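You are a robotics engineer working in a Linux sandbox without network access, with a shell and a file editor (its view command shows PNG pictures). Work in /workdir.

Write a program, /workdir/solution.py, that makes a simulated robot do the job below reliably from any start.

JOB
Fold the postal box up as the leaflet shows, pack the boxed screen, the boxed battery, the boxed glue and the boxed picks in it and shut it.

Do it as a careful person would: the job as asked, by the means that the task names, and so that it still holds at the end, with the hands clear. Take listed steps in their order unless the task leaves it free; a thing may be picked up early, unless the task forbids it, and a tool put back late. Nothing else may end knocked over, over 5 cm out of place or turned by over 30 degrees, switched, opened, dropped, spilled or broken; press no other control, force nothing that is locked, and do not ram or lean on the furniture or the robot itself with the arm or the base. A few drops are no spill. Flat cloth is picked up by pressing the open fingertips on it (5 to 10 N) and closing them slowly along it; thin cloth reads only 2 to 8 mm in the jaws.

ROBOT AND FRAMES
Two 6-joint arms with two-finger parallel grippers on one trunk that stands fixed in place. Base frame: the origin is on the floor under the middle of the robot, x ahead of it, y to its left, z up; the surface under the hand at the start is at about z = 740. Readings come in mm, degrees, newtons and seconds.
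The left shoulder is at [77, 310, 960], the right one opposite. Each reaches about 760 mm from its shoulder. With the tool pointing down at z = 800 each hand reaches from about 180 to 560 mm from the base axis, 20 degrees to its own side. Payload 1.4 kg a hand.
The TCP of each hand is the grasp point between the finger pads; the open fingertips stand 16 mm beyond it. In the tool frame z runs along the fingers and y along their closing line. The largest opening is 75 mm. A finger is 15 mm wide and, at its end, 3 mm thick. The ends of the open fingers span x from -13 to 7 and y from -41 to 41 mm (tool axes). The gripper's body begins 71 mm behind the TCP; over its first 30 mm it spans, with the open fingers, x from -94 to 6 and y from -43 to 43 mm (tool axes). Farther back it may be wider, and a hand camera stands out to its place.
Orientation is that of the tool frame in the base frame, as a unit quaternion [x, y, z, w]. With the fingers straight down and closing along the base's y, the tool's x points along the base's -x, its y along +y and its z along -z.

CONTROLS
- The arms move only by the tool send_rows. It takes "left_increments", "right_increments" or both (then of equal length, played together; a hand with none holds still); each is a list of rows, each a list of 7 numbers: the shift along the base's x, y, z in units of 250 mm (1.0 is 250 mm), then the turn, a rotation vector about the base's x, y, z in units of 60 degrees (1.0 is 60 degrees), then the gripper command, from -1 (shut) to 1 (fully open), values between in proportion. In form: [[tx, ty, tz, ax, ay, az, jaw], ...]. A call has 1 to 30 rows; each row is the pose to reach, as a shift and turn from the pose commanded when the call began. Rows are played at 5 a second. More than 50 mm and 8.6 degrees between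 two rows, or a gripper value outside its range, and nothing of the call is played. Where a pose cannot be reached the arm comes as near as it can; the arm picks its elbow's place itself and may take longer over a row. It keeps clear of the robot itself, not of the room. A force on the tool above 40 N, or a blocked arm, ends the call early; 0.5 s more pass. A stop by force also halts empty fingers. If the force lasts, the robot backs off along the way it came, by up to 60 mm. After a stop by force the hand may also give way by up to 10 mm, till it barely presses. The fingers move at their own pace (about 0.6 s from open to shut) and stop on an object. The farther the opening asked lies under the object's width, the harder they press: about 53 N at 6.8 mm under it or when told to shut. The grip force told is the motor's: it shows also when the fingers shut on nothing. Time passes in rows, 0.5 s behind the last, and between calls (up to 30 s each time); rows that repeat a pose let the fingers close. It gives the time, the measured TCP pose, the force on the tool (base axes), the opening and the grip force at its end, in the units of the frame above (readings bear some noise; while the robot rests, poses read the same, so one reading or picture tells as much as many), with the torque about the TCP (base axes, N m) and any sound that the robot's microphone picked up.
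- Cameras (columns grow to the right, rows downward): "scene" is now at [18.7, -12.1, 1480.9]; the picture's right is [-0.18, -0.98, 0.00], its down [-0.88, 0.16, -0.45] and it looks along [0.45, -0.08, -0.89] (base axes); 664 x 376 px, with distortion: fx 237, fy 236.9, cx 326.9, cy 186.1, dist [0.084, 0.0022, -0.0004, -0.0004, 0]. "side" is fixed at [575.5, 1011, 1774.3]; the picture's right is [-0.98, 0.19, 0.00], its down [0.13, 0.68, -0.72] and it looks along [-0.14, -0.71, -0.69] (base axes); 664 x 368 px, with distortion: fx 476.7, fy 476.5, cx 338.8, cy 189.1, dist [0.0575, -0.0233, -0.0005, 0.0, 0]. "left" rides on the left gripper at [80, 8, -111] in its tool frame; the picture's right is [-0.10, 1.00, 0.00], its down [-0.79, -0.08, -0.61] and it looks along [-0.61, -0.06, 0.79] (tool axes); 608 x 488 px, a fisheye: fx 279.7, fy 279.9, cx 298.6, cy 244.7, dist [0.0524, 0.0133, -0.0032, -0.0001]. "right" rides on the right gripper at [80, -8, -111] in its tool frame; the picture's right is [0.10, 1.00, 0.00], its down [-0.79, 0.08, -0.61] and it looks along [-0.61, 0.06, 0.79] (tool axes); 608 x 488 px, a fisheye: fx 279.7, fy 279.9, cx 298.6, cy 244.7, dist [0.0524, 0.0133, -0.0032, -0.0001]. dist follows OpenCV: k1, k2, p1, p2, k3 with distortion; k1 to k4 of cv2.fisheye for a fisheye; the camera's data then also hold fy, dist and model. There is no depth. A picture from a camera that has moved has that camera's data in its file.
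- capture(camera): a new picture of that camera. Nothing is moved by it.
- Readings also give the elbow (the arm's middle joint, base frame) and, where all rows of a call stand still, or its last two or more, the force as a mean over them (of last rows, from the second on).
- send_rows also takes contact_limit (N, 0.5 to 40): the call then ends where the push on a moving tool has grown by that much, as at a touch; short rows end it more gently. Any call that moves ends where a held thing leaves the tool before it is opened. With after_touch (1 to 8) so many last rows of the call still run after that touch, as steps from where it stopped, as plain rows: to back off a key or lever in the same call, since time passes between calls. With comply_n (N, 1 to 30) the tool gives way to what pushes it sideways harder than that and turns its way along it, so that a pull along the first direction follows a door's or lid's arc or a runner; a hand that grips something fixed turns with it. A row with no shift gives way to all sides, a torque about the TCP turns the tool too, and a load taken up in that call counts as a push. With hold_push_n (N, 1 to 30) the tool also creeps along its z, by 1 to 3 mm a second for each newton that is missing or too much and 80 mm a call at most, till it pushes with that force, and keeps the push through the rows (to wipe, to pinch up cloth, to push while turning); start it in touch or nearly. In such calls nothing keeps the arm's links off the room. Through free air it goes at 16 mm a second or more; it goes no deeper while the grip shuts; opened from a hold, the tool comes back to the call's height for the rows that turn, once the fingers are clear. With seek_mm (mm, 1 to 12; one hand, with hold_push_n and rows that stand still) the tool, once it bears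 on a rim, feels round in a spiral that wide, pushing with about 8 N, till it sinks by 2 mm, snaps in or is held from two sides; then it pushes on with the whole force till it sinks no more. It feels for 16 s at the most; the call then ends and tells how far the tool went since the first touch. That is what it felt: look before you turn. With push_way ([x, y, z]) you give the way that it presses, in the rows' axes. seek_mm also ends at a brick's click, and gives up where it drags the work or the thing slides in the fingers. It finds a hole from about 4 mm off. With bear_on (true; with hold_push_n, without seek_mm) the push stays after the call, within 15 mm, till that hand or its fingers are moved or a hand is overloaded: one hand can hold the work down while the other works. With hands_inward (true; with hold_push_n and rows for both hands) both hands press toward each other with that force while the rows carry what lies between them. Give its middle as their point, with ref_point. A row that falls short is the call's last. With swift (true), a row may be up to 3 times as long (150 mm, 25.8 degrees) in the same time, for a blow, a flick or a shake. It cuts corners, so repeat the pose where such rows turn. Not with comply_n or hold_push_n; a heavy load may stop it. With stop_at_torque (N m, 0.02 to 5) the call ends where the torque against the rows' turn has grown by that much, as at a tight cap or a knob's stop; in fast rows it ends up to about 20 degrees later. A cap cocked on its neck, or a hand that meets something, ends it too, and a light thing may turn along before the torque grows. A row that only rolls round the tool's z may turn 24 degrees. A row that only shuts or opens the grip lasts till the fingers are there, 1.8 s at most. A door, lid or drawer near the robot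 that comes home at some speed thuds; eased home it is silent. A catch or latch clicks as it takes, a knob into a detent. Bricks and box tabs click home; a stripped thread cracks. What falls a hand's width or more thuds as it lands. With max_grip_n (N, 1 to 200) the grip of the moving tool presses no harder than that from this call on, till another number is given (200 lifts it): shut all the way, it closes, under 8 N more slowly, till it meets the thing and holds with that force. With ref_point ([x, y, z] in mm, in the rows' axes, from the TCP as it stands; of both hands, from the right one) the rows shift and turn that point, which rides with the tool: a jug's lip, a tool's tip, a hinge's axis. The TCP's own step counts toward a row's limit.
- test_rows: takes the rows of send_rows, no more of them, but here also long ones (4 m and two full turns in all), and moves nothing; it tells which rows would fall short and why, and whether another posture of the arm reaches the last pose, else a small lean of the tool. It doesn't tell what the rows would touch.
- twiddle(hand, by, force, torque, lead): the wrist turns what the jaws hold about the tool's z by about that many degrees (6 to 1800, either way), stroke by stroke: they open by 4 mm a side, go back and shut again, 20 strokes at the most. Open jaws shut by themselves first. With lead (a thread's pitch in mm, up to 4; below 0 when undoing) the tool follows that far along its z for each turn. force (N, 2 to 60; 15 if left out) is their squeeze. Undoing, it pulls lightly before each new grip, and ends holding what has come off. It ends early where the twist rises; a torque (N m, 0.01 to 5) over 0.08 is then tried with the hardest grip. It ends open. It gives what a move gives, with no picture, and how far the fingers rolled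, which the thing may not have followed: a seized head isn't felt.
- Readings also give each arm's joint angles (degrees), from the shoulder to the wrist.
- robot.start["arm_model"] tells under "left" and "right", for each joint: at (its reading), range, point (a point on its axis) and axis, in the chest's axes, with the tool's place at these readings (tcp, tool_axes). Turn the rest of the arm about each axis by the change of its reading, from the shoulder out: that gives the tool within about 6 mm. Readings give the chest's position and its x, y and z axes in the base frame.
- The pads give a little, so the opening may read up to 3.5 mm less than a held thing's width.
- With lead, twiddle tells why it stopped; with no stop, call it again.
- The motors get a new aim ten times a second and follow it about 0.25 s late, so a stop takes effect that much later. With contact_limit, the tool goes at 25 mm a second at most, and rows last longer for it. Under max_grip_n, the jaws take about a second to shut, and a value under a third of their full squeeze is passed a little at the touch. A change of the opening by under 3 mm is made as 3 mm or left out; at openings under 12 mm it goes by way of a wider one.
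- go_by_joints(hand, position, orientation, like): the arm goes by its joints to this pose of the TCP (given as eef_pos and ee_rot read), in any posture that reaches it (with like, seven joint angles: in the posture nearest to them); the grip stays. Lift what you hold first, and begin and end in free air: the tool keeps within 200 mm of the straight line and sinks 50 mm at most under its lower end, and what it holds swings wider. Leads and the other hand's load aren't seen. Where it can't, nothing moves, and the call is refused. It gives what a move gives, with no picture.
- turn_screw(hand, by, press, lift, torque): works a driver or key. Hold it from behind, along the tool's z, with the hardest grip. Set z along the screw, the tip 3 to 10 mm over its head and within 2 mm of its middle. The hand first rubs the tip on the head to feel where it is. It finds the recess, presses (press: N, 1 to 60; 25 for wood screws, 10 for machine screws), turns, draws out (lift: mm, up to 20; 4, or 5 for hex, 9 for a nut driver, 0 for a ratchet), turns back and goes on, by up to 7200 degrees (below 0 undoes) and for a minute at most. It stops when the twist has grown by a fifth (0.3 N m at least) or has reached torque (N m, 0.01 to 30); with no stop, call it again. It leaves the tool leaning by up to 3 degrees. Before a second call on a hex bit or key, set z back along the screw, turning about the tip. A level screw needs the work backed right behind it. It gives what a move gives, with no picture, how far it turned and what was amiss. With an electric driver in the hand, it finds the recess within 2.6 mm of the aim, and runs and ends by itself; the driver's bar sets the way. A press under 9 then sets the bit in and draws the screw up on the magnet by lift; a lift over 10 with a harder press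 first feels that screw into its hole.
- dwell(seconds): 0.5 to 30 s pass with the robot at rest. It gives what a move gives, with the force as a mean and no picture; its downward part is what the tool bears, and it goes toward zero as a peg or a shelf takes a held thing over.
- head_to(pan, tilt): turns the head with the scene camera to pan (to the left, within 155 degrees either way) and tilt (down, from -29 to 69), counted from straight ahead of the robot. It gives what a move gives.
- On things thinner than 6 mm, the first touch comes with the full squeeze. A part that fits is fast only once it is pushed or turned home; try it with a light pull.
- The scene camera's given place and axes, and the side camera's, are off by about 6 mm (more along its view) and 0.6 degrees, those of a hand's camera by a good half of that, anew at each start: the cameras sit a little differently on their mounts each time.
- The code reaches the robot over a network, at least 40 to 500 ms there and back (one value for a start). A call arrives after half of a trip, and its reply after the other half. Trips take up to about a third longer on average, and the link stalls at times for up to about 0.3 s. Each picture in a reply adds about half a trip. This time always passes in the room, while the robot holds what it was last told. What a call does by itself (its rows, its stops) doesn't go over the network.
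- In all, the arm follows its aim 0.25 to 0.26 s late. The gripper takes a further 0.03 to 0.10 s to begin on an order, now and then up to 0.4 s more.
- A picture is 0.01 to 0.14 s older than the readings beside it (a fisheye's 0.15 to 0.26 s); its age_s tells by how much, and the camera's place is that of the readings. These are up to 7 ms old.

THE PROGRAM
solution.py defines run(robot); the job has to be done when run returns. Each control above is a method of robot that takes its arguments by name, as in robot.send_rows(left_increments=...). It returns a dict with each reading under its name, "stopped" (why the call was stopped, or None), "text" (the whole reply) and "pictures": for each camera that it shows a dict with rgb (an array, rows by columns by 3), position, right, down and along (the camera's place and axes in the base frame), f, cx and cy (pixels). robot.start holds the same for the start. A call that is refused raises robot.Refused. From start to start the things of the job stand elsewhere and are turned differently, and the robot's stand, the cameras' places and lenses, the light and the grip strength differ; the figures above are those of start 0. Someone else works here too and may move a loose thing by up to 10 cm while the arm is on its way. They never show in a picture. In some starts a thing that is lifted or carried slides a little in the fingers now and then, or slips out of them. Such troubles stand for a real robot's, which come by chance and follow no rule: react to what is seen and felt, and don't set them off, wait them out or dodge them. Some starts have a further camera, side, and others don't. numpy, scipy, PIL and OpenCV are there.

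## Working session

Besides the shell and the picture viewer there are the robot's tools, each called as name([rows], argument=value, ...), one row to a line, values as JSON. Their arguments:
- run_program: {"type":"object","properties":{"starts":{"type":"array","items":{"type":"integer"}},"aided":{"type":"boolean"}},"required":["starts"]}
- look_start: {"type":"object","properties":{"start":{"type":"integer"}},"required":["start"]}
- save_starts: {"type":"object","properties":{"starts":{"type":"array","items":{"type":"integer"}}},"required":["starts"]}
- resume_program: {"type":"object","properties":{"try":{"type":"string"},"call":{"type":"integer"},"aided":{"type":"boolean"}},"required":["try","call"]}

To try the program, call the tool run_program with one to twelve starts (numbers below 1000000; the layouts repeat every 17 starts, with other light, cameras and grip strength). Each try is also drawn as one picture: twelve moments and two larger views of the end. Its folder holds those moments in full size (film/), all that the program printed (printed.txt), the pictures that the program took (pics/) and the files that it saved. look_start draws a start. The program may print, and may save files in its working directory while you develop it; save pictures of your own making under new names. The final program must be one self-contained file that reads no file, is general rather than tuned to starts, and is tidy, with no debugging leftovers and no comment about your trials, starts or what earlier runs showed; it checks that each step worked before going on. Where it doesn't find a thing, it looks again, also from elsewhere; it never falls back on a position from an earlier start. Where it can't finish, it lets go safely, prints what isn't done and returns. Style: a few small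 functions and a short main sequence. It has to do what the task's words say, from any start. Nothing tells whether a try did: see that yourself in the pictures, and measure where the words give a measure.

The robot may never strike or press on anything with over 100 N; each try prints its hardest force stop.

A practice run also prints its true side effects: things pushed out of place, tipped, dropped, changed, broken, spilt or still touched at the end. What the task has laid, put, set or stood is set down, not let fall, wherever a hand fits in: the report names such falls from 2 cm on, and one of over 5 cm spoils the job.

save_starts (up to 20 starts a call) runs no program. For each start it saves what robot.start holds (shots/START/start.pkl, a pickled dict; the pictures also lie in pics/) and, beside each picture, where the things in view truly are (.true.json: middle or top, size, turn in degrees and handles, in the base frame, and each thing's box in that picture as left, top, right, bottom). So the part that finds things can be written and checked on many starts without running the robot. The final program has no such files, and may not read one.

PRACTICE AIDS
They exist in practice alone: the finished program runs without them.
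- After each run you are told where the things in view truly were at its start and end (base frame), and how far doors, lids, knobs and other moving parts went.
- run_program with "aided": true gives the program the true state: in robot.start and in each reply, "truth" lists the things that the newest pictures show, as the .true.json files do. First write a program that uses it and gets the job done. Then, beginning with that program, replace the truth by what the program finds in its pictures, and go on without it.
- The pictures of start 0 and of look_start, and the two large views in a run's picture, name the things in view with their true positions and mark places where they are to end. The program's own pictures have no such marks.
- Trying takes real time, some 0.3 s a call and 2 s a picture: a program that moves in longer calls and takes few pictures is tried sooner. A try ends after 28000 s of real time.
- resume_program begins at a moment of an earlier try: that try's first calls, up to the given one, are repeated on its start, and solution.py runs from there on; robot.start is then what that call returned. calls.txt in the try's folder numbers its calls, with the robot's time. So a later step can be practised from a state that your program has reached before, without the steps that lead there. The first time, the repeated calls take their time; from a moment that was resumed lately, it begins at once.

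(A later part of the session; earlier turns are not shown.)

View /tmp/a.png

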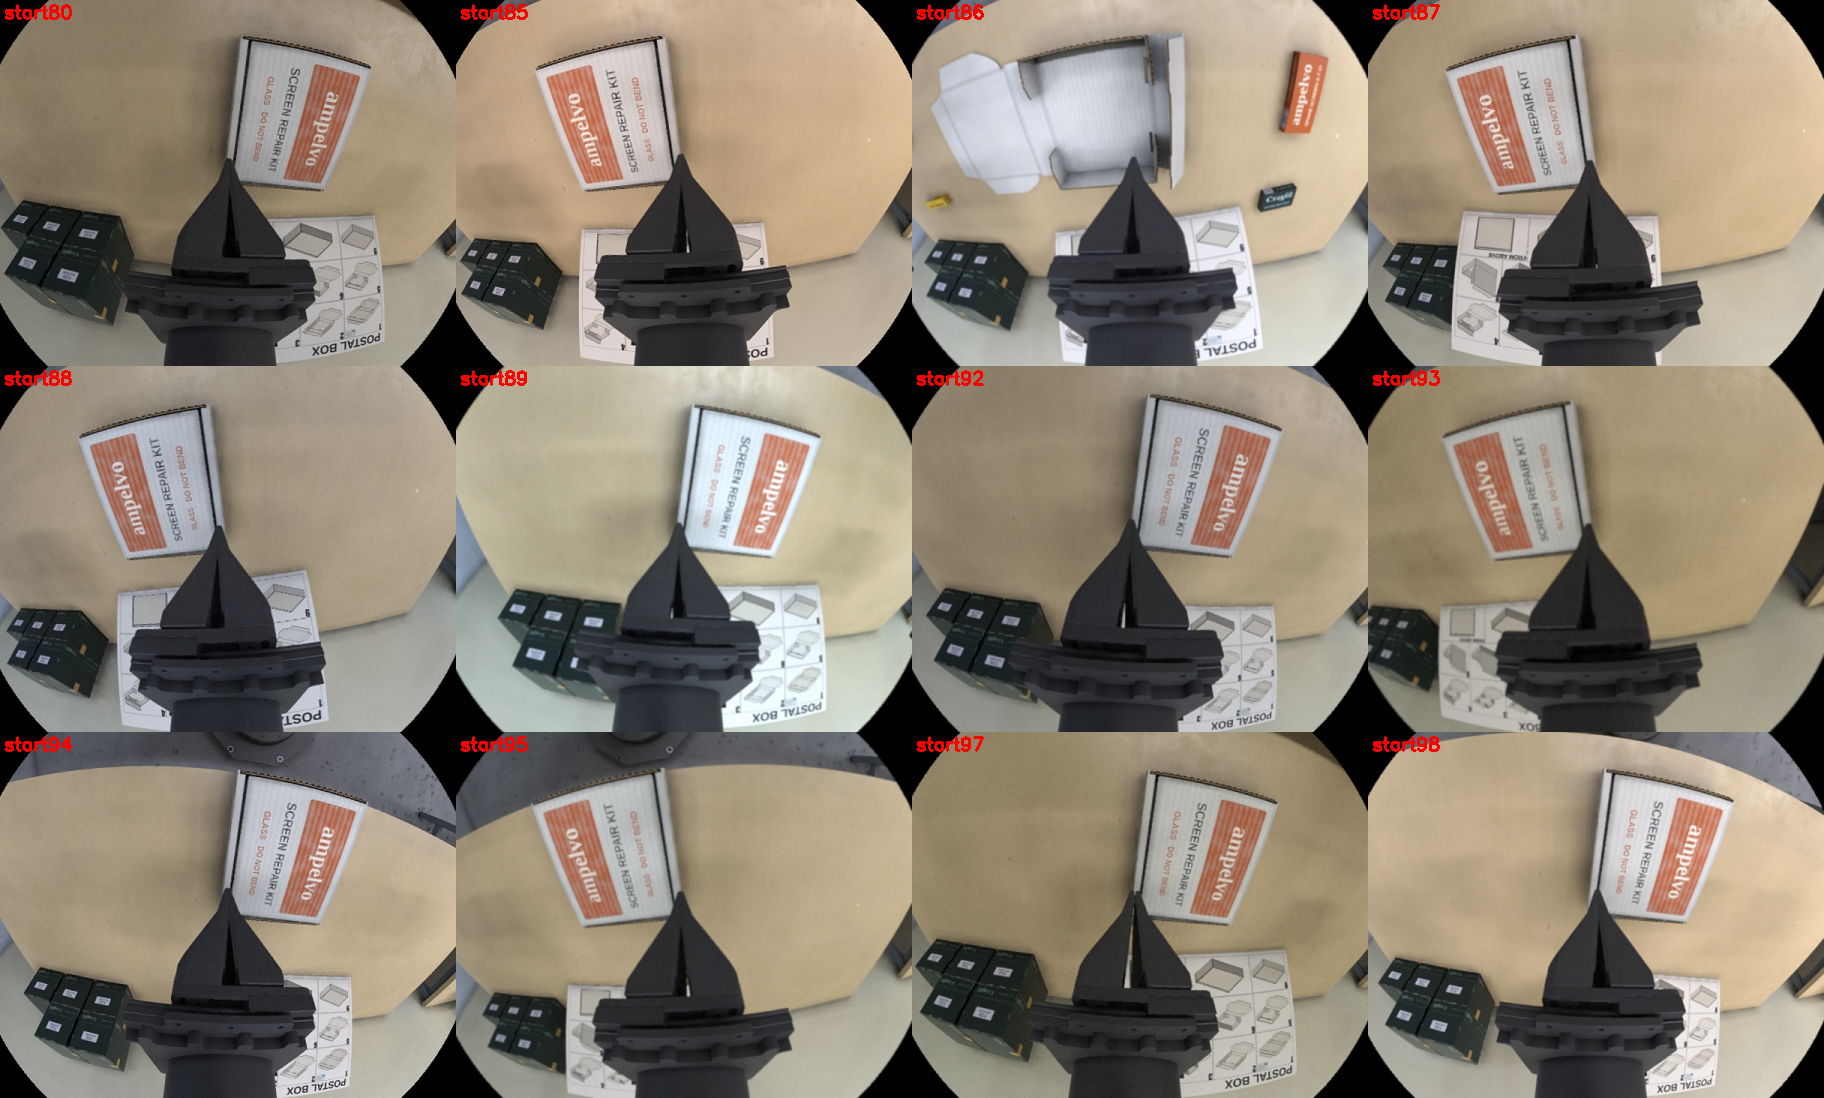

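run_program(starts=[200,201,202,203,204,205,206,207,208,209,210,211])

```text
start 200: the program ran to its end; ended at 1333 s after 488 calls; force stops 0; side effects: none; picture: runs/099_start200/film.png
truly, at the start (base frame, mm): postal box middle [371.0, -100.0, 741.0], turned -4.0 degrees; boxed screen middle [508.0, 310.0, 749.0], turned 66.0 degrees; postal box inside top [371.0, -98.0, 743.0], turned -4.0 degrees; boxed battery middle [505.0, 430.0, 749.0], turned -153.0 degrees; boxed glue middle [364.0, -390.0, 750.0], turned -23.0 degrees; boxed picks middle [544.0, -405.0, 748.0], turned -1.0 degrees; postal box front wall middle [364.0, -205.0, 741.0], turned to -0.0 degrees (shut 90.0, open 0.0); postal box wall top middle [362.0, -233.0, 741.0], turned to -0.0 degrees (shut 90.0, open 0.0); postal box inner wall middle [360.0, -259.0, 741.0], turned to -0.0 degrees (shut 90.0, open 0.0); postal box left front ear middle [239.0, -199.0, 741.0], turned to -0.0 degrees (shut 90.0, open 0.0); postal box left side middle [246.0, -91.0, 741.0], turned to 0.0 degrees (shut 90.0, open 0.0); postal box right front ear middle [489.0, -215.0, 741.0], turned to -0.0 degrees (shut 90.0, open 0.0); postal box right side middle [496.0, -108.0, 741.0], turned to 0.0 degrees (shut 90.0, open 0.0); postal box back wall middle [378.0, 6.0, 741.0], turned to -0.0 degrees (shut 90.0, open 0.0); postal box left back ear middle [253.0, 14.0, 741.0], turned to 0.0 degrees (shut 90.0, open 0.0); postal box right back ear middle [503.0, -3.0, 741.0], turned to 0.0 degrees (shut 90.0, open 0.0)
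truly, at the end (base frame, mm): postal box middle [382.0, -31.0, 741.0], turned -1.0 degrees; boxed screen middle [398.0, 6.0, 752.0], turned 89.0 degrees; postal box inside top [382.0, -30.0, 743.0], turned -1.0 degrees; boxed battery middle [427.0, -61.0, 752.0], turned -91.0 degrees; boxed glue middle [313.0, -37.0, 753.0], turned -1.0 degrees; boxed picks middle [356.0, -64.0, 751.0], turned -1.0 degrees; postal box wall top middle [382.0, -110.0, 789.0], turned to 94.1 degrees (shut 90.0, open 0.0); postal box left front ear middle [309.0, -109.0, 765.0], turned to 89.6 degrees (shut 90.0, open 0.0); postal box front wall middle [381.0, -113.0, 766.0], turned to 89.4 degrees (shut 90.0, open 0.0)
truly, parts that move: postal box front wall turns from 90 (shut) to 0 (open) degrees: -0 at the start, -0.1 to 90.5 on the way, 89.4 at the end; postal box wall top turns from 90 (shut) to 0 (open) degrees: -0 at the start, -0 to 97.5 on the way, 94.1 at the end; postal box inner wall turns from 90 (shut) to 0 (open) degrees: -0 at the start, -0 to 110.2 on the way, 85.2 at the end; postal box left front ear turns from 90 (shut) to 0 (open) degrees: -0 at the start, -78.9 to 162.4 on the way, 89.6 at the end; postal box left side turns from 90 (shut) to 0 (open) degrees: 0 at the start, 0 to 161.8 on the way, 90.1 at the end; postal box right front ear turns from 90 (shut) to 0 (open) degrees: -0 at the start, -78.9 to 159.6 on the way, 89.6 at the end; postal box right side turns from 90 (shut) to 0 (open) degrees: 0 at the start, 0 to 161.2 on the way, 89.9 at the end; postal box back wall turns from 90 (shut) to 0 (open) degrees: -0 at the start, -0.2 to 90.5 on the way, 87.5 at the end

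start 201: the program ran to its end; ended at 1424 s after 485 calls; force stops 0; side effects: none; picture: runs/099_start201/film.png
truly, at the start (base frame, mm): postal box middle [385.0, -125.0, 741.0], turned 20.0 degrees; boxed screen middle [443.0, 267.0, 749.0], turned -70.0 degrees; postal box inside top [384.0, -123.0, 743.0], turned 20.0 degrees; boxed battery middle [579.0, 438.0, 749.0], turned -129.0 degrees; boxed glue middle [401.0, -437.0, 750.0], turned 103.0 degrees; boxed picks middle [285.0, -359.0, 748.0], turned -2.0 degrees; postal box left front ear middle [303.0, -268.0, 741.0], turned to -0.0 degrees (shut 90.0, open 0.0); postal box lid middle [316.0, 69.0, 741.0], turned to 0.0 degrees (shut 90.0, open 0.0); postal box left lid wing middle [206.0, 33.0, 741.0], turned to 0.0 degrees (shut 90.0, open 0.0); postal box left side middle [267.0, -167.0, 741.0], turned to 0.0 degrees (shut 90.0, open 0.0); postal box back wall middle [350.0, -25.0, 741.0], turned to -0.0 degrees (shut 90.0, open 0.0); postal box front wall middle [420.0, -225.0, 741.0], turned to -0.0 degrees (shut 90.0, open 0.0); postal box lid flap middle [284.0, 160.0, 741.0], turned to 0.0 degrees (shut 90.0, open 0.0); postal box wall top middle [430.0, -251.0, 741.0], turned to -0.0 degrees (shut 90.0, open 0.0); postal box left back ear middle [232.0, -68.0, 741.0], turned to 0.0 degrees (shut 90.0, open 0.0); postal box inner wall middle [439.0, -276.0, 741.0], turned to -0.0 degrees (shut 90.0, open 0.0)
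truly, at the end (base frame, mm): postal box middle [392.0, -29.0, 741.0], turned 0.0 degrees; boxed screen middle [410.0, 7.0, 752.0], turned -90.0 degrees; postal box inside top [392.0, -28.0, 743.0], turned 0.0 degrees; boxed battery middle [437.0, -58.0, 752.0], turned -90.0 degrees; boxed glue middle [323.0, -33.0, 753.0], turned 179.0 degrees; boxed picks middle [366.0, -66.0, 751.0], turned 179.0 degrees; postal box left front ear middle [319.0, -107.0, 766.0], turned to 89.6 degrees (shut 90.0, open 0.0); postal box wall top middle [392.0, -108.0, 789.0], turned to 93.9 degrees (shut 90.0, open 0.0)
truly, parts that move: postal box left front ear turns from 90 (shut) to 0 (open) degrees: -0 at the start, -78.9 to 161.9 on the way, 89.6 at the end; postal box lid turns from 90 (shut) to 0 (open) degrees: 0 at the start, -0.8 to 94.9 on the way, 94.9 at the end; postal box left lid wing turns from 90 (shut) to 0 (open) degrees: 0 at the start, 0 to 167.1 on the way, 88.2 at the end; postal box left side turns from 90 (shut) to 0 (open) degrees: 0 at the start, 0 to 161.8 on the way, 89.8 at the end; postal box back wall turns from 90 (shut) to 0 (open) degrees: -0 at the start, -0.1 to 90.5 on the way, 87.5 at the end; postal box front wall turns from 90 (shut) to 0 (open) degrees: -0 at the start, -0.1 to 90.6 on the way, 89.4 at the end; postal box lid flap turns from 90 (shut) to 0 (open) degrees: 0 at the start, 0 to 113.5 on the way, 84.7 at the end; postal box wall top turns from 90 (shut) to 0 (open) degrees: -0 at the start, -0 to 97.4 on the way, 93.9 at the end

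start 202: the program ran to its end; ended at 1499 s after 518 calls; force stops 0; side effects: none; picture: runs/099_start202/film.png
truly, at the start (base frame, mm): postal box middle [455.0, -5.0, 741.0], turned 16.0 degrees; boxed screen middle [448.0, 527.0, 749.0], turned 141.0 degrees; postal box inside top [454.0, -4.0, 743.0], turned 16.0 degrees; boxed battery middle [600.0, 364.0, 749.0], turned 153.0 degrees; boxed glue middle [408.0, -443.0, 750.0], turned 59.0 degrees; boxed picks middle [564.0, -243.0, 748.0], turned 77.0 degrees; postal box lid flap middle [373.0, 286.0, 741.0], turned to 0.0 degrees (shut 90.0, open 0.0); postal box left front ear middle [363.0, -143.0, 741.0], turned to -0.0 degrees (shut 90.0, open 0.0); postal box lid middle [399.0, 193.0, 741.0], turned to -0.0 degrees (shut 90.0, open 0.0); postal box right lid wing middle [510.0, 228.0, 741.0], turned to 0.0 degrees (shut 90.0, open 0.0); postal box inner wall middle [498.0, -159.0, 741.0], turned to -0.0 degrees (shut 90.0, open 0.0); postal box left lid wing middle [287.0, 165.0, 741.0], turned to 0.0 degrees (shut 90.0, open 0.0)
truly, at the end (base frame, mm): postal box middle [388.0, -31.0, 741.0], turned 0.0 degrees; boxed screen middle [404.0, 7.0, 752.0], turned 90.0 degrees; postal box inside top [388.0, -29.0, 743.0], turned 0.0 degrees; boxed battery middle [432.0, -57.0, 752.0], turned 90.0 degrees; boxed glue middle [318.0, -33.0, 753.0], turned -180.0 degrees; boxed picks middle [361.0, -61.0, 751.0], turned -180.0 degrees; postal box left front ear middle [316.0, -110.0, 766.0], turned to 89.6 degrees (shut 90.0, open 0.0); postal box wall top middle [388.0, -109.0, 789.0], turned to 94.1 degrees (shut 90.0, open 0.0); postal box front wall middle [388.0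, -113.0, 766.0], turned to 89.4 degrees (shut 90.0, open 0.0)
truly, parts that move: postal box lid flap turns from 90 (shut) to 0 (open) degrees: 0 at the start, 0 to 113.5 on the way, 84.7 at the end; postal box left front ear turns from 90 (shut) to 0 (open) degrees: -0 at the start, -78.9 to 162.7 on the way, 89.6 at the end; postal box lid turns from 90 (shut) to 0 (open) degrees: -0 at the start, -0.9 to 94.9 on the way, 94.9 at the end; postal box right lid wing turns from 90 (shut) to 0 (open) degrees: 0 at the start, 0 to 167.2 on the way, 88.3 at the end; postal box inner wall turns from 90 (shut) to 0 (open) degrees: -0 at the start, -0.1 to 110.1 on the way, 85.1 at the end; postal box left lid wing turns from 90 (shut) to 0 (open) degrees: 0 at the start, 0 to 169.7 on the way, 89.4 at the end; postal box left back ear turns from 90 (shut) to 0 (open) degrees: 0 at the start, -78.9 to 162.9 on the way, 89.4 at the end; postal box back wall turns from 90 (shut) to 0 (open) degrees: -0 at the start, -0.4 to 90.5 on the way, 87.5 at the end

start 203: the program ran to its end; ended at 1552 s after 528 calls; force stops 0; side effects: none; picture: runs/099_start203/film.png
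truly, at the start (base frame, mm): postal box middle [445.0, -3.0, 741.0], turned -20.0 degrees; boxed screen middle [515.0, 375.0, 749.0], turned 102.0 degrees; postal box inside top [446.0, -2.0, 743.0], turned -20.0 degrees; boxed battery middle [722.0, 469.0, 749.0], turned -60.0 degrees; boxed glue middle [470.0, -289.0, 750.0], turned 41.0 degrees; boxed picks middle [595.0, -281.0, 748.0], turned 111.0 degrees; postal box left front ear middle [291.0, -62.0, 741.0], turned to -0.0 degrees (shut 90.0, open 0.0); postal box front wall middle [410.0, -103.0, 741.0], turned to -0.0 degrees (shut 90.0, open 0.0); postal box wall top middle [400.0, -129.0, 741.0], turned to -0.0 degrees (shut 90.0, open 0.0); postal box inner wall middle [391.0, -154.0, 741.0], turned to -0.0 degrees (shut 90.0, open 0.0); postal box left side middle [327.0, 39.0, 741.0], turned to 0.0 degrees (shut 90.0, open 0.0); postal box right front ear middle [527.0, -147.0, 741.0], turned to -0.0 degrees (shut 90.0, open 0.0); postal box left back ear middle [363.0, 138.0, 741.0], turned to 0.0 degrees (shut 90.0, open 0.0); postal box back wall middle [481.0, 96.0, 741.0], turned to -0.0 degrees (shut 90.0, open 0.0); postal box right side middle [564.0, -46.0, 741.0], turned to 0.0 degrees (shut 90.0, open 0.0); postal box right back ear middle [599.0, 53.0, 741.0], turned to 0.0 degrees (shut 90.0, open 0.0)
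truly, at the end (base frame, mm): postal box middle [377.0, -32.0, 741.0], turned 0.0 degrees; boxed screen middle [393.0, 5.0, 752.0], turned 90.0 degrees; postal box inside top [377.0, -30.0, 743.0], turned 0.0 degrees; boxed battery middle [422.0, -58.0, 752.0], turned -89.0 degrees; boxed glue middle [307.0, -36.0, 753.0], turned -180.0 degrees; boxed picks middle [352.0, -61.0, 751.0], turned -180.0 degrees; postal box wall top middle [377.0, -110.0, 789.0], turned to 94.7 degrees (shut 90.0, open 0.0); postal box left front ear middle [304.0, -110.0, 766.0], turned to 89.6 degrees (shut 90.0, open 0.0); postal box front wall middle [377.0, -114.0, 766.0], turned to 89.4 degrees (shut 90.0, open 0.0)
truly, parts that move: postal box left front ear turns from 90 (shut) to 0 (open) degrees: -0 at the start, -78.9 to 162.7 on the way, 89.6 at the end; postal box front wall turns from 90 (shut) to 0 (open) degrees: -0 at the start, -0.1 to 90.5 on the way, 89.4 at the end; postal box wall top turns from 90 (shut) to 0 (open) degrees: -0 at the start, -0 to 97.5 on the way, 94.7 at the end; postal box inner wall turns from 90 (shut) to 0 (open) degrees: -0 at the start, -0.1 to 110.4 on the way, 84.6 at the end; postal box left side turns from 90 (shut) to 0 (open) degrees: 0 at the start, 0 to 161.7 on the way, 90 at the end; postal box right front ear turns from 90 (shut) to 0 (open) degrees: -0 at the start, -78.9 to 161.1 on the way, 89.6 at the end; postal box left back ear turns from 90 (shut) to 0 (open) degrees: 0 at the start, -78.9 to 162.2 on the way, 89.4 at the end; postal box back wall turns from 90 (shut) to 0 (open) degrees: -0 at the start, -0.3 to 90.5 on the way, 87.5 at the end

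start 204: the program ran to its end; ended at 1287 s after 428 calls; force stops 0; side effects: none; picture: runs/099_start204/film.png
truly, at the start (base frame, mm): postal box middle [357.0, -19.0, 741.0], turned 159.0 degrees; boxed screen middle [412.0, 383.0, 749.0], turned 175.0 degrees; postal box inside top [356.0, -21.0, 743.0], turned 159.0 degrees; boxed battery middle [551.0, 290.0, 749.0], turned 83.0 degrees; boxed glue middle [296.0, -407.0, 750.0], turned -146.0 degrees; boxed picks middle [566.0, -443.0, 748.0], turned -77.0 degrees; postal box right front ear middle [277.0, 126.0, 741.0], turned to -0.0 degrees (shut 90.0, open 0.0); postal box front wall middle [394.0, 80.0, 741.0], turned to -0.0 degrees (shut 90.0, open 0.0); postal box wall top middle [404.0, 106.0, 741.0], turned to -0.0 degrees (shut 90.0, open 0.0); postal box inner wall middle [413.0, 131.0, 741.0], turned to -0.0 degrees (shut 90.0, open 0.0); postal box right side middle [239.0, 25.0, 741.0], turned to 0.0 degrees (shut 90.0, open 0.0); postal box right back ear middle [203.0, -73.0, 741.0], turned to 0.0 degrees (shut 90.0, open 0.0); postal box back wall middle [320.0, -118.0, 741.0], turned to -0.0 degrees (shut 90.0, open 0.0); postal box right lid wing middle [175.0, -174.0, 741.0], turned to 0.0 degrees (shut 90.0, open 0.0); postal box lid middle [284.0, -212.0, 741.0], turned to -0.0 degrees (shut 90.0, open 0.0); postal box left front ear middle [512.0, 37.0, 741.0], turned to -0.0 degrees (shut 90.0, open 0.0)
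truly, at the end (base frame, mm): postal box middle [385.0, 33.0, 741.0], turned -180.0 degrees; boxed screen middle [401.0, -4.0, 752.0], turned 90.0 degrees; postal box inside top [385.0, 32.0, 743.0], turned -180.0 degrees; boxed battery middle [430.0, 61.0, 752.0], turned 90.0 degrees; boxed glue middle [313.0, 37.0, 753.0], turned 2.0 degrees; boxed picks middle [358.0, 60.0, 751.0], turned 0.0 degrees; postal box right front ear middle [313.0, 112.0, 766.0], turned to 89.6 degrees (shut 90.0, open 0.0); postal box wall top middle [385.0, 112.0, 789.0], turned to 94.0 degrees (shut 90.0, open 0.0); postal box front wall middle [385.0, 115.0, 766.0], turned to 89.4 degrees (shut 90.0, open 0.0)
truly, parts that move: postal box right front ear turns from 90 (shut) to 0 (open) degrees: -0 at the start, -78.9 to 161.8 on the way, 89.6 at the end; postal box front wall turns from 90 (shut) to 0 (open) degrees: -0 at the start, -0.1 to 90.5 on the way, 89.4 at the end; postal box wall top turns from 90 (shut) to 0 (open) degrees: -0 at the start, -0 to 98.2 on the way, 94 at the end; postal box inner wall turns from 90 (shut) to 0 (open) degrees: -0 at the start, -0.1 to 110.2 on the way, 85.2 at the end; postal box right side turns from 90 (shut) to 0 (open) degrees: 0 at the start, 0 to 161.8 on the way, 90 at the end; postal box right back ear turns from 90 (shut) to 0 (open) degrees: 0 at the start, -78.9 to 161.6 on the way, 89.4 at the end; postal box back wall turns from 90 (shut) to 0 (open) degrees: -0 at the start, -0.4 to 90.5 on the way, 87.5 at the end; postal box right lid wing turns from 90 (shut) to 0 (open) degrees: 0 at the start, 0 to 170 on the way, 89.6 at the end

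start 205: the program ran to its end; ended at 1248 s after 457 calls; force stops 0; side effects: none; picture: runs/099_start205/film.png
truly, at the start (base frame, mm): postal box middle [433.0, 34.0, 741.0], turned 155.0 degrees; boxed screen middle [429.0, 342.0, 749.0], turned -173.0 degrees; postal box inside top [433.0, 32.0, 743.0], turned 155.0 degrees; boxed battery middle [588.0, 369.0, 749.0], turned -173.0 degrees; boxed glue middle [526.0, -457.0, 750.0], turned 7.0 degrees; boxed picks middle [300.0, -359.0, 748.0], turned -13.0 degrees; postal box right side middle [319.0, 87.0, 741.0], turned to 0.0 degrees (shut 90.0, open 0.0); postal box lid middle [346.0, -153.0, 741.0], turned to 0.0 degrees (shut 90.0, open 0.0); postal box right lid wing middle [240.0, -107.0, 741.0], turned to 0.0 degrees (shut 90.0, open 0.0); postal box back wall middle [389.0, -62.0, 741.0], turned to -0.0 degrees (shut 90.0, open 0.0); postal box right front ear middle [365.0, 184.0, 741.0], turned to -0.0 degrees (shut 90.0, open 0.0); postal box right back ear middle [275.0, -9.0, 741.0], turned to 0.0 degrees (shut 90.0, open 0.0); postal box lid flap middle [306.0, -240.0, 741.0], turned to 0.0 degrees (shut 90.0, open 0.0); postal box front wall middle [478.0, 130.0, 741.0], turned to -0.0 degrees (shut 90.0, open 0.0); postal box left lid wing middle [450.0, -205.0, 741.0], turned to 0.0 degrees (shut 90.0, open 0.0); postal box wall top middle [490.0, 155.0, 741.0], turned to -0.0 degrees (shut 90.0, open 0.0)
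truly, at the end (base frame, mm): postal box middle [383.0, 29.0, 741.0], turned 179.0 degrees; boxed screen middle [400.0, -8.0, 752.0], turned -91.0 degrees; postal box inside top [383.0, 27.0, 743.0], turned 179.0 degrees; boxed battery middle [429.0, 57.0, 752.0], turned 90.0 degrees; boxed glue middle [313.0, 29.0, 753.0], turned 0.0 degrees; boxed picks middle [357.0, 58.0, 751.0], turned 179.0 degrees; postal box right front ear middle [312.0, 108.0, 766.0], turned to 89.6 degrees (shut 90.0, open 0.0); postal box wall top middle [384.0, 108.0, 789.0], turned to 94.0 degrees (shut 90.0, open 0.0); postal box front wall middle [384.0, 111.0, 766.0], turned to 89.4 degrees (shut 90.0, open 0.0)
truly, parts that move: postal box right side turns from 90 (shut) to 0 (open) degrees: 0 at the start, 0 to 161.7 on the way, 89.9 at the end; postal box lid turns from 90 (shut) to 0 (open) degrees: 0 at the start, -0.8 to 95 on the way, 94.9 at the end; postal box right lid wing turns from 90 (shut) to 0 (open) degrees: 0 at the start, 0 to 167.9 on the way, 87.8 at the end; postal box back wall turns from 90 (shut) to 0 (open) degrees: -0 at the start, -0.5 to 90.5 on the way, 87.5 at the end; postal box right front ear turns from 90 (shut) to 0 (open) degrees: -0 at the start, -78.9 to 162.2 on the way, 89.6 at the end; postal box right back ear turns from 90 (shut) to 0 (open) degrees: 0 at the start, -78.9 to 162 on the way, 89.4 at the end; postal box lid flap turns from 90 (shut) to 0 (open) degrees: 0 at the start, 0 to 110.5 on the way, 84.6 at the end; postal box front wall turns from 90 (shut) to 0 (open) degrees: -0 at the start, -0.1 to 90.6 on the way, 89.4 at the end

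start 206: the program ran to its end; ended at 1364 s after 468 calls; force stops 0; side effects: none; picture: runs/099_start206/film.png
truly, at the start (base frame, mm): postal box middle [372.0, 58.0, 741.0], turned -169.0 degrees; boxed screen middle [305.0, 399.0, 749.0], turned 44.0 degrees; postal box inside top [373.0, 56.0, 743.0], turned -169.0 degrees; boxed battery middle [478.0, 397.0, 749.0], turned 138.0 degrees; boxed glue middle [504.0, -370.0, 750.0], turned 60.0 degrees; boxed picks middle [299.0, -331.0, 748.0], turned 87.0 degrees; postal box front wall middle [352.0, 162.0, 741.0], turned to -0.0 degrees (shut 90.0, open 0.0); postal box wall top middle [347.0, 188.0, 741.0], turned to -0.0 degrees (shut 90.0, open 0.0); postal box right lid wing middle [298.0, -170.0, 741.0], turned to 0.0 degrees (shut 90.0, open 0.0); postal box inner wall middle [342.0, 215.0, 741.0], turned to 0.0 degrees (shut 90.0, open 0.0); postal box right back ear middle [269.0, -69.0, 741.0], turned to 0.0 degrees (shut 90.0, open 0.0); postal box lid middle [411.0, -145.0, 741.0], turned to 0.0 degrees (shut 90.0, open 0.0); postal box back wall middle [392.0, -46.0, 741.0], turned to -0.0 degrees (shut 90.0, open 0.0); postal box left front ear middle [475.0, 187.0, 741.0], turned to -0.0 degrees (shut 90.0, open 0.0); postal box right front ear middle [229.0, 140.0, 741.0], turned to -0.0 degrees (shut 90.0, open 0.0); postal box left side middle [496.0, 81.0, 741.0], turned to 0.0 degrees (shut 90.0, open 0.0)
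truly, at the end (base frame, mm): postal box middle [382.0, 30.0, 741.0], turned 180.0 degrees; boxed screen middle [398.0, -5.0, 752.0], turned 89.0 degrees; postal box inside top [382.0, 28.0, 743.0], turned 180.0 degrees; boxed battery middle [430.0, 58.0, 752.0], turned 89.0 degrees; boxed glue middle [312.0, 33.0, 753.0], turned -180.0 degrees; boxed picks middle [355.0, 60.0, 751.0], turned 179.0 degrees; postal box wall top middle [382.0, 109.0, 789.0], turned to 94.1 degrees (shut 90.0, open 0.0); postal box front wall middle [382.0, 112.0, 766.0], turned to 89.4 degrees (shut 90.0, open 0.0)
truly, parts that move: postal box front wall turns from 90 (shut) to 0 (open) degrees: -0 at the start, -0.1 to 90.6 on the way, 89.4 at the end; postal box wall top turns from 90 (shut) to 0 (open) degrees: -0 at the start, -0 to 97.6 on the way, 94.1 at the end; postal box right lid wing turns from 90 (shut) to 0 (open) degrees: 0 at the start, 0 to 168.3 on the way, 87.9 at the end; postal box inner wall turns from 90 (shut) to 0 (open) degrees: 0 at the start, -0.1 to 110.6 on the way, 85.3 at the end; postal box right back ear turns from 90 (shut) to 0 (open) degrees: 0 at the start, -78.9 to 161.7 on the way, 89.4 at the end; postal box lid turns from 90 (shut) to 0 (open) degrees: 0 at the start, -0.9 to 94.9 on the way, 94.9 at the end; postal box back wall turns from 90 (shut) to 0 (open) degrees: -0 at the start, -0.1 to 90.5 on the way, 87.5 at the end; postal box left front ear turns from 90 (shut) to 0 (open) degrees: -0 at the start, -78.9 to 159.6 on the way, 89.6 at the end

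start 207: the program ran to its end; ended at 1245 s after 462 calls; force stops 0; side effects: none; picture: runs/099_start207/film.png
truly, at the start (base frame, mm): postal box middle [392.0, 3.0, 741.0], turned -178.0 degrees; boxed screen middle [368.0, 476.0, 749.0], turned -108.0 degrees; postal box inside top [392.0, 1.0, 743.0], turned -178.0 degrees; boxed battery middle [463.0, 255.0, 749.0], turned -101.0 degrees; boxed glue middle [468.0, -470.0, 750.0], turned 94.0 degrees; boxed picks middle [319.0, -384.0, 748.0], turned 47.0 degrees; postal box right front ear middle [262.0, 106.0, 741.0], turned to -0.0 degrees (shut 90.0, open 0.0); postal box right back ear middle [270.0, -106.0, 741.0], turned to 0.0 degrees (shut 90.0, open 0.0); postal box inner wall middle [386.0, 163.0, 741.0], turned to 0.0 degrees (shut 90.0, open 0.0); postal box wall top middle [387.0, 136.0, 741.0], turned to -0.0 degrees (shut 90.0, open 0.0); postal box front wall middle [388.0, 109.0, 741.0], turned to -0.0 degrees (shut 90.0, open 0.0); postal box right lid wing middle [283.0, -210.0, 741.0], turned to 0.0 degrees (shut 90.0, open 0.0); postal box back wall middle [395.0, -103.0, 741.0], turned to -0.0 degrees (shut 90.0, open 0.0); postal box lid middle [399.0, -203.0, 741.0], turned to 0.0 degrees (shut 90.0, open 0.0); postal box right side middle [266.0, -1.0, 741.0], turned to 0.0 degrees (shut 90.0, open 0.0); postal box lid flap middle [402.0, -299.0, 741.0], turned to 0.0 degrees (shut 90.0, open 0.0)
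truly, at the end (base frame, mm): postal box middle [394.0, 27.0, 741.0], turned 180.0 degrees; boxed screen middle [411.0, -9.0, 752.0], turned -91.0 degrees; postal box inside top [394.0, 25.0, 743.0], turned 180.0 degrees; boxed battery middle [441.0, 56.0, 752.0], turned -91.0 degrees; boxed glue middle [327.0, 29.0, 753.0], turned 180.0 degrees; boxed picks middle [370.0, 55.0, 751.0], turned 180.0 degrees; postal box right front ear middle [322.0, 105.0, 766.0], turned to 89.6 degrees (shut 90.0, open 0.0); postal box wall top middle [394.0, 105.0, 789.0], turned to 94.0 degrees (shut 90.0, open 0.0); postal box front wall middle [394.0, 109.0, 766.0], turned to 89.4 degrees (shut 90.0, open 0.0)
truly, parts that move: postal box right front ear turns from 90 (shut) to 0 (open) degrees: -0 at the start, -78.9 to 162.4 on the way, 89.6 at the end; postal box right back ear turns from 90 (shut) to 0 (open) degrees: 0 at the start, -78.9 to 161.7 on the way, 89.4 at the end; postal box inner wall turns from 90 (shut) to 0 (open) degrees: 0 at the start, 0 to 110 on the way, 85.1 at the end; postal box wall top turns from 90 (shut) to 0 (open) degrees: -0 at the start, -0 to 97.5 on the way, 94 at the end; postal box front wall turns from 90 (shut) to 0 (open) degrees: -0 at the start, -0.1 to 90.5 on the way, 89.4 at the end; postal box right lid wing turns from 90 (shut) to 0 (open) degrees: 0 at the start, 0 to 169.1 on the way, 88.4 at the end; postal box back wall turns from 90 (shut) to 0 (open) degrees: -0 at the start, -0.5 to 90.5 on the way, 87.5 at the end; postal box lid turns from 90 (shut) to 0 (open) degrees: 0 at the start, -0.8 to 95 on the way, 94.9 at the end

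start 208: the program ran to its end; ended at 1331 s after 482 calls; force stops 1, the hardest at 40 N; side effects: none; picture: runs/099_start208/film.png
truly, at the start (base frame, mm): postal box middle [442.0, 70.0, 741.0], turned 1.0 degrees; boxed screen middle [383.0, 589.0, 749.0], turned -129.0 degrees; postal box inside top [442.0, 72.0, 743.0], turned 1.0 degrees; boxed battery middle [559.0, 423.0, 749.0], turned 71.0 degrees; boxed glue middle [348.0, -207.0, 750.0], turned 172.0 degrees; boxed picks middle [528.0, -240.0, 748.0], turned -135.0 degrees; postal box left front ear middle [319.0, -40.0, 741.0], turned to -0.0 degrees (shut 90.0, open 0.0); postal box left side middle [317.0, 67.0, 741.0], turned to 0.0 degrees (shut 90.0, open 0.0); postal box front wall middle [445.0, -36.0, 741.0], turned to -0.0 degrees (shut 90.0, open 0.0); postal box left lid wing middle [322.0, 277.0, 741.0], turned to 0.0 degrees (shut 90.0, open 0.0); postal box wall top middle [445.0, -63.0, 741.0], turned to -0.0 degrees (shut 90.0, open 0.0); postal box inner wall middle [446.0, -90.0, 741.0], turned to 0.0 degrees (shut 90.0, open 0.0); postal box left back ear middle [314.0, 172.0, 741.0], turned to 0.0 degrees (shut 90.0, open 0.0); postal box lid middle [438.0, 276.0, 741.0], turned to 0.0 degrees (shut 90.0, open 0.0); postal box back wall middle [440.0, 176.0, 741.0], turned to -0.0 degrees (shut 90.0, open 0.0); postal box lid flap middle [435.0, 372.0, 741.0], turned to 0.0 degrees (shut 90.0, open 0.0)
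truly, at the end (base frame, mm): postal box middle [371.0, -35.0, 741.0], turned -1.0 degrees; boxed screen middle [388.0, 0.0, 752.0], turned 89.0 degrees; postal box inside top [371.0, -34.0, 743.0], turned -1.0 degrees; boxed battery middle [416.0, -64.0, 752.0], turned 89.0 degrees; boxed glue middle [301.0, -40.0, 753.0], turned 179.0 degrees; postal box wall top middle [370.0, -114.0, 789.0], turned to 94.1 degrees (shut 90.0, open 0.0); postal box left front ear middle [298.0, -113.0, 766.0], turned to 89.6 degrees (shut 90.0, open 0.0); postal box front wall middle [370.0, -117.0, 766.0], turned to 89.4 degrees (shut 90.0, open 0.0)
truly, parts that move: postal box left front ear turns from 90 (shut) to 0 (open) degrees: -0 at the start, -78.9 to 162.4 on the way, 89.6 at the end; postal box left side turns from 90 (shut) to 0 (open) degrees: 0 at the start, 0 to 161.7 on the way, 90 at the end; postal box front wall turns from 90 (shut) to 0 (open) degrees: -0 at the start, -0.1 to 90.5 on the way, 89.4 at the end; postal box left lid wing turns from 90 (shut) to 0 (open) degrees: 0 at the start, 0 to 168 on the way, 87.8 at the end; postal box wall top turns from 90 (shut) to 0 (open) degrees: -0 at the start, -0 to 97.4 on the way, 94.1 at the end; postal box inner wall turns from 90 (shut) to 0 (open) degrees: 0 at the start, 0 to 109.8 on the way, 85.1 at the end; postal box left back ear turns from 90 (shut) to 0 (open) degrees: 0 at the start, -78.9 to 161.9 on the way, 89.4 at the end; postal box lid turns from 90 (shut) to 0 (open) degrees: 0 at the start, -0.8 to 95 on the way, 94.9 at the end

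start 209: the program ran to its end; ended at 1593 s after 549 calls; force stops 0; side effects: none; picture: runs/099_start209/film.png
truly, at the start (base frame, mm): postal box middle [404.0, 89.0, 741.0], turned 147.0 degrees; boxed screen middle [415.0, 417.0, 749.0], turned -104.0 degrees; postal box inside top [403.0, 87.0, 743.0], turned 147.0 degrees; boxed battery middle [586.0, 399.0, 749.0], turned -174.0 degrees; boxed glue middle [600.0, -415.0, 750.0], turned 67.0 degrees; boxed picks middle [363.0, -335.0, 748.0], turned -120.0 degrees; postal box lid middle [293.0, -85.0, 741.0], turned to -0.0 degrees (shut 90.0, open 0.0); postal box right side middle [298.0, 156.0, 741.0], turned to 0.0 degrees (shut 90.0, open 0.0); postal box right front ear middle [356.0, 247.0, 741.0], turned to -0.0 degrees (shut 90.0, open 0.0); postal box right lid wing middle [194.0, -25.0, 741.0], turned to 0.0 degrees (shut 90.0, open 0.0); postal box back wall middle [347.0, 0.0, 741.0], turned to -0.0 degrees (shut 90.0, open 0.0); postal box lid flap middle [241.0, -166.0, 741.0], turned to 0.0 degrees (shut 90.0, open 0.0); postal box front wall middle [461.0, 178.0, 741.0], turned to -0.0 degrees (shut 90.0, open 0.0); postal box right back ear middle [241.0, 68.0, 741.0], turned to 0.0 degrees (shut 90.0, open 0.0); postal box wall top middle [476.0, 201.0, 741.0], turned to -0.0 degrees (shut 90.0, open 0.0); postal box left lid wing middle [388.0, -150.0, 741.0], turned to 0.0 degrees (shut 90.0, open 0.0)
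truly, at the end (base frame, mm): postal box middle [386.0, 35.0, 741.0], turned -179.0 degrees; boxed screen middle [404.0, -2.0, 752.0], turned -90.0 degrees; postal box inside top [386.0, 34.0, 743.0], turned -179.0 degrees; boxed battery middle [433.0, 64.0, 752.0], turned -89.0 degrees; boxed glue middle [317.0, 35.0, 753.0], turned -179.0 degrees; boxed picks middle [360.0, 62.0, 751.0], turned 1.0 degrees; postal box right front ear middle [312.0, 112.0, 766.0], turned to 89.6 degrees (shut 90.0, open 0.0); postal box wall top middle [385.0, 114.0, 789.0], turned to 94.0 degrees (shut 90.0, open 0.0); postal box front wall middle [385.0, 117.0, 766.0], turned to 89.4 degrees (shut 90.0, open 0.0)
truly, parts that move: postal box lid turns from 90 (shut) to 0 (open) degrees: -0 at the start, -1.3 to 94.9 on the way, 94.9 at the end; postal box right side turns from 90 (shut) to 0 (open) degrees: 0 at the start, 0 to 161.8 on the way, 90 at the end; postal box right front ear turns from 90 (shut) to 0 (open) degrees: -0 at the start, -78.9 to 162.1 on the way, 89.6 at the end; postal box right lid wing turns from 90 (shut) to 0 (open) degrees: 0 at the start, 0 to 169 on the way, 89 at the end; postal box back wall turns from 90 (shut) to 0 (open) degrees: -0 at the start, -0.3 to 90.5 on the way, 87.5 at the end; postal box lid flap turns from 90 (shut) to 0 (open) degrees: 0 at the start, 0 to 120.4 on the way, 84.7 at the end; postal box front wall turns from 90 (shut) to 0 (open) degrees: -0 at the start, -0.1 to 90.6 on the way, 89.4 at the end; postal box right back ear turns from 90 (shut) to 0 (open) degrees: 0 at the start, -78.9 to 161.9 on the way, 89.4 at the end

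start 210: the program ran to its end; ended at 1305 s after 468 calls; force stops 0; side effects: none; picture: runs/099_start210/film.png
truly, at the start (base frame, mm): postal box middle [397.0, -106.0, 741.0], turned 23.0 degrees; boxed screen middle [341.0, 384.0, 749.0], turned -171.0 degrees; postal box inside top [396.0, -105.0, 743.0], turned 23.0 degrees; boxed battery middle [573.0, 420.0, 749.0], turned 26.0 degrees; boxed glue middle [325.0, -366.0, 750.0], turned 112.0 degrees; boxed picks middle [583.0, -312.0, 748.0], turned -54.0 degrees; postal box lid flap middle [276.0, 171.0, 741.0], turned to 0.0 degrees (shut 90.0, open 0.0); postal box lid middle [314.0, 83.0, 741.0], turned to -0.0 degrees (shut 90.0, open 0.0); postal box left side middle [281.0, -156.0, 741.0], turned to 0.0 degrees (shut 90.0, open 0.0); postal box right lid wing middle [419.0, 132.0, 741.0], turned to 0.0 degrees (shut 90.0, open 0.0); postal box left back ear middle [240.0, -60.0, 741.0], turned to 0.0 degrees (shut 90.0, open 0.0); postal box left front ear middle [324.0, -255.0, 741.0], turned to -0.0 degrees (shut 90.0, open 0.0); postal box left lid wing middle [207.0, 40.0, 741.0], turned to 0.0 degrees (shut 90.0, open 0.0); postal box back wall middle [355.0, -9.0, 741.0], turned to -0.0 degrees (shut 90.0, open 0.0); postal box front wall middle [439.0, -203.0, 741.0], turned to -0.0 degrees (shut 90.0, open 0.0); postal box right back ear middle [470.0, 40.0, 741.0], turned to 0.0 degrees (shut 90.0, open 0.0)
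truly, at the end (base frame, mm): postal box middle [396.0, -32.0, 741.0], turned 0.0 degrees; boxed screen middle [412.0, 5.0, 752.0], turned 90.0 degrees; postal box inside top [396.0, -30.0, 743.0], turned 0.0 degrees; boxed battery middle [440.0, -58.0, 752.0], turned 90.0 degrees; boxed glue middle [326.0, -34.0, 753.0], turned 179.0 degrees; boxed picks middle [369.0, -63.0, 751.0], turned 0.0 degrees; postal box left front ear middle [323.0, -110.0, 765.0], turned to 89.6 degrees (shut 90.0, open 0.0); postal box wall top middle [396.0, -110.0, 789.0], turned to 94.0 degrees (shut 90.0, open 0.0)
truly, parts that move: postal box lid flap turns from 90 (shut) to 0 (open) degrees: 0 at the start, 0 to 116.4 on the way, 84.7 at the end; postal box lid turns from 90 (shut) to 0 (open) degrees: -0 at the start, -0.8 to 94.9 on the way, 94.9 at the end; postal box left side turns from 90 (shut) to 0 (open) degrees: 0 at the start, 0 to 161.8 on the way, 90.1 at the end; postal box right lid wing turns from 90 (shut) to 0 (open) degrees: 0 at the start, 0 to 172 on the way, 95.2 at the end; postal box left back ear turns from 90 (shut) to 0 (open) degrees: 0 at the start, -78.9 to 162.1 on the way, 89.4 at the end; postal box left front ear turns from 90 (shut) to 0 (open) degrees: -0 at the start, -78.9 to 162.2 on the way, 89.6 at the end; postal box left lid wing turns from 90 (shut) to 0 (open) degrees: 0 at the start, 0 to 168.8 on the way, 88.7 at the end; postal box back wall turns from 90 (shut) to 0 (open) degrees: -0 at the start, -0.5 to 90.5 on the way, 87.5 at the end

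start 211: the program ran to its end; ended at 1349 s after 459 calls; force stops 0; side effects: none; picture: runs/099_start211/film.png
truly, at the start (base frame, mm): postal box middle [439.0, 46.0, 741.0], turned -12.0 degrees; boxed screen middle [311.0, 444.0, 749.0], turned 41.0 degrees; postal box inside top [440.0, 48.0, 743.0], turned -12.0 degrees; boxed battery middle [504.0, 445.0, 749.0], turned 22.0 degrees; boxed glue middle [333.0, -360.0, 750.0], turned -1.0 degrees; boxed picks middle [406.0, -428.0, 748.0], turned -60.0 degrees; postal box left back ear middle [338.0, 175.0, 741.0], turned to 0.0 degrees (shut 90.0, open 0.0); postal box left side middle [316.0, 72.0, 741.0], turned to 0.0 degrees (shut 90.0, open 0.0); postal box left front ear middle [294.0, -34.0, 741.0], turned to -0.0 degrees (shut 90.0, open 0.0); postal box inner wall middle [407.0, -111.0, 741.0], turned to 0.0 degrees (shut 90.0, open 0.0); postal box left lid wing middle [369.0, 274.0, 741.0], turned to 0.0 degrees (shut 90.0, open 0.0); postal box wall top middle [412.0, -84.0, 741.0], turned to -0.0 degrees (shut 90.0, open 0.0); postal box back wall middle [461.0, 149.0, 741.0], turned to -0.0 degrees (shut 90.0, open 0.0); postal box front wall middle [418.0, -58.0, 741.0], turned to -0.0 degrees (shut 90.0, open 0.0); postal box lid middle [481.0, 248.0, 741.0], turned to 0.0 degrees (shut 90.0, open 0.0); postal box right front ear middle [540.0, -85.0, 741.0], turned to -0.0 degrees (shut 90.0, open 0.0)
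truly, at the end (base frame, mm): postal box middle [382.0, -31.0, 741.0], turned 0.0 degrees; boxed screen middle [398.0, 7.0, 752.0], turned 90.0 degrees; postal box inside top [382.0, -29.0, 743.0], turned 0.0 degrees; boxed battery middle [426.0, -57.0, 752.0], turned 90.0 degrees; boxed glue middle [313.0, -33.0, 753.0], turned 180.0 degrees; boxed picks middle [356.0, -63.0, 751.0], turned 0.0 degrees; postal box wall top middle [381.0, -110.0, 789.0], turned to 94.2 degrees (shut 90.0, open 0.0); postal box left front ear middle [309.0, -109.0, 766.0], turned to 89.6 degrees (shut 90.0, open 0.0); postal box front wall middle [381.0, -113.0, 766.0], turned to 89.4 degrees (shut 90.0, open 0.0)
truly, parts that move: postal box left back ear turns from 90 (shut) to 0 (open) degrees: 0 at the start, -78.9 to 162.2 on the way, 89.4 at the end; postal box left side turns from 90 (shut) to 0 (open) degrees: 0 at the start, 0 to 161.8 on the way, 90 at the end; postal box left front ear turns from 90 (shut) to 0 (open) degrees: -0 at the start, -78.9 to 161.9 on the way, 89.6 at the end; postal box inner wall turns from 90 (shut) to 0 (open) degrees: 0 at the start, -0.2 to 107.7 on the way, 85 at the end; postal box left lid wing turns from 90 (shut) to 0 (open) degrees: 0 at the start, 0 to 170.6 on the way, 89.6 at the end; postal box wall top turns from 90 (shut) to 0 (open) degrees: -0 at the start, -0 to 97.5 on the way, 94.2 at the end; postal box back wall turns from 90 (shut) to 0 (open) degrees: -0 at the start, -0.1 to 90.5 on the way, 87.5 at the end; postal box front wall turns from 90 (shut) to 0 (open) degrees: -0 at the start, -0.1 to 90.5 on the way, 89.4 at the end
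```

```bash
cd /workdir/dev; md5sum /workdir/solution.py ../runs/099_start200/solution.py; for d in ../runs/099_start*; do echo "$(basename $d): printed=[$(cat $d/printed.txt | head -3)]"; done; cat ends.py; ./py ends.py 099
```

```text
de8309d36c174a54d469e3a2132d96be  /workdir/solution.py
de8309d36c174a54d469e3a2132d96be  ../runs/099_start200/solution.py
099_start200: printed=[]
099_start201: printed=[]
099_start202: printed=[]
099_start203: printed=[]
099_start204: printed=[]
099_start205: printed=[]
099_start206: printed=[]
099_start207: printed=[]
099_start208: printed=[]
099_start209: printed=[]
099_start210: printed=[]
099_start211: printed=[]
import sys, glob, pickle, cv2, numpy as np, os
ims=[]
for d in sorted(glob.glob(f'/workdir/runs/{sys.argv[1]}_*')):
    f=sorted(glob.glob(d+'/film/*.png'))[-1]
    im=cv2.imread(f); print(os.path.basename(d), im.shape, end='; ')
    if os.path.exists(d+'/views.pkl'):
        V=pickle.load(open(d+'/views.pkl','rb')); e=V[-1]
        im=cv2.imdecode(np.frombuffer(e['png'],np.uint8),1)[:,:,::-1]
    im=cv2.resize(np.ascontiguousarray(im),(456,366),interpolation=cv2.INTER_AREA)
    cv2.putText(im,d.split('_')[-1],(4,18),0,0.6,(0,0,255),2); ims.append(im)
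while len(ims)%4: ims.append(ims[0]*0)
cv2.imwrite('/tmp/a.png',np.vstack([np.hstack(ims[i:i+4]) for i in range(0,len(ims),4)]))
099_start200 (400, 640, 3); 099_start201 (400, 640, 3); 099_start202 (400, 640, 3); 099_start203 (400, 640, 3); 099_start204 (400, 640, 3); 099_start205 (400, 640, 3); 099_start206 (400, 640, 3); 099_start207 (400, 640, 3); 099_start208 (400, 640, 3); 099_start209 (400, 640, 3); 099_start210 (400, 640, 3); 099_start211 (400, 640, 3); 
```

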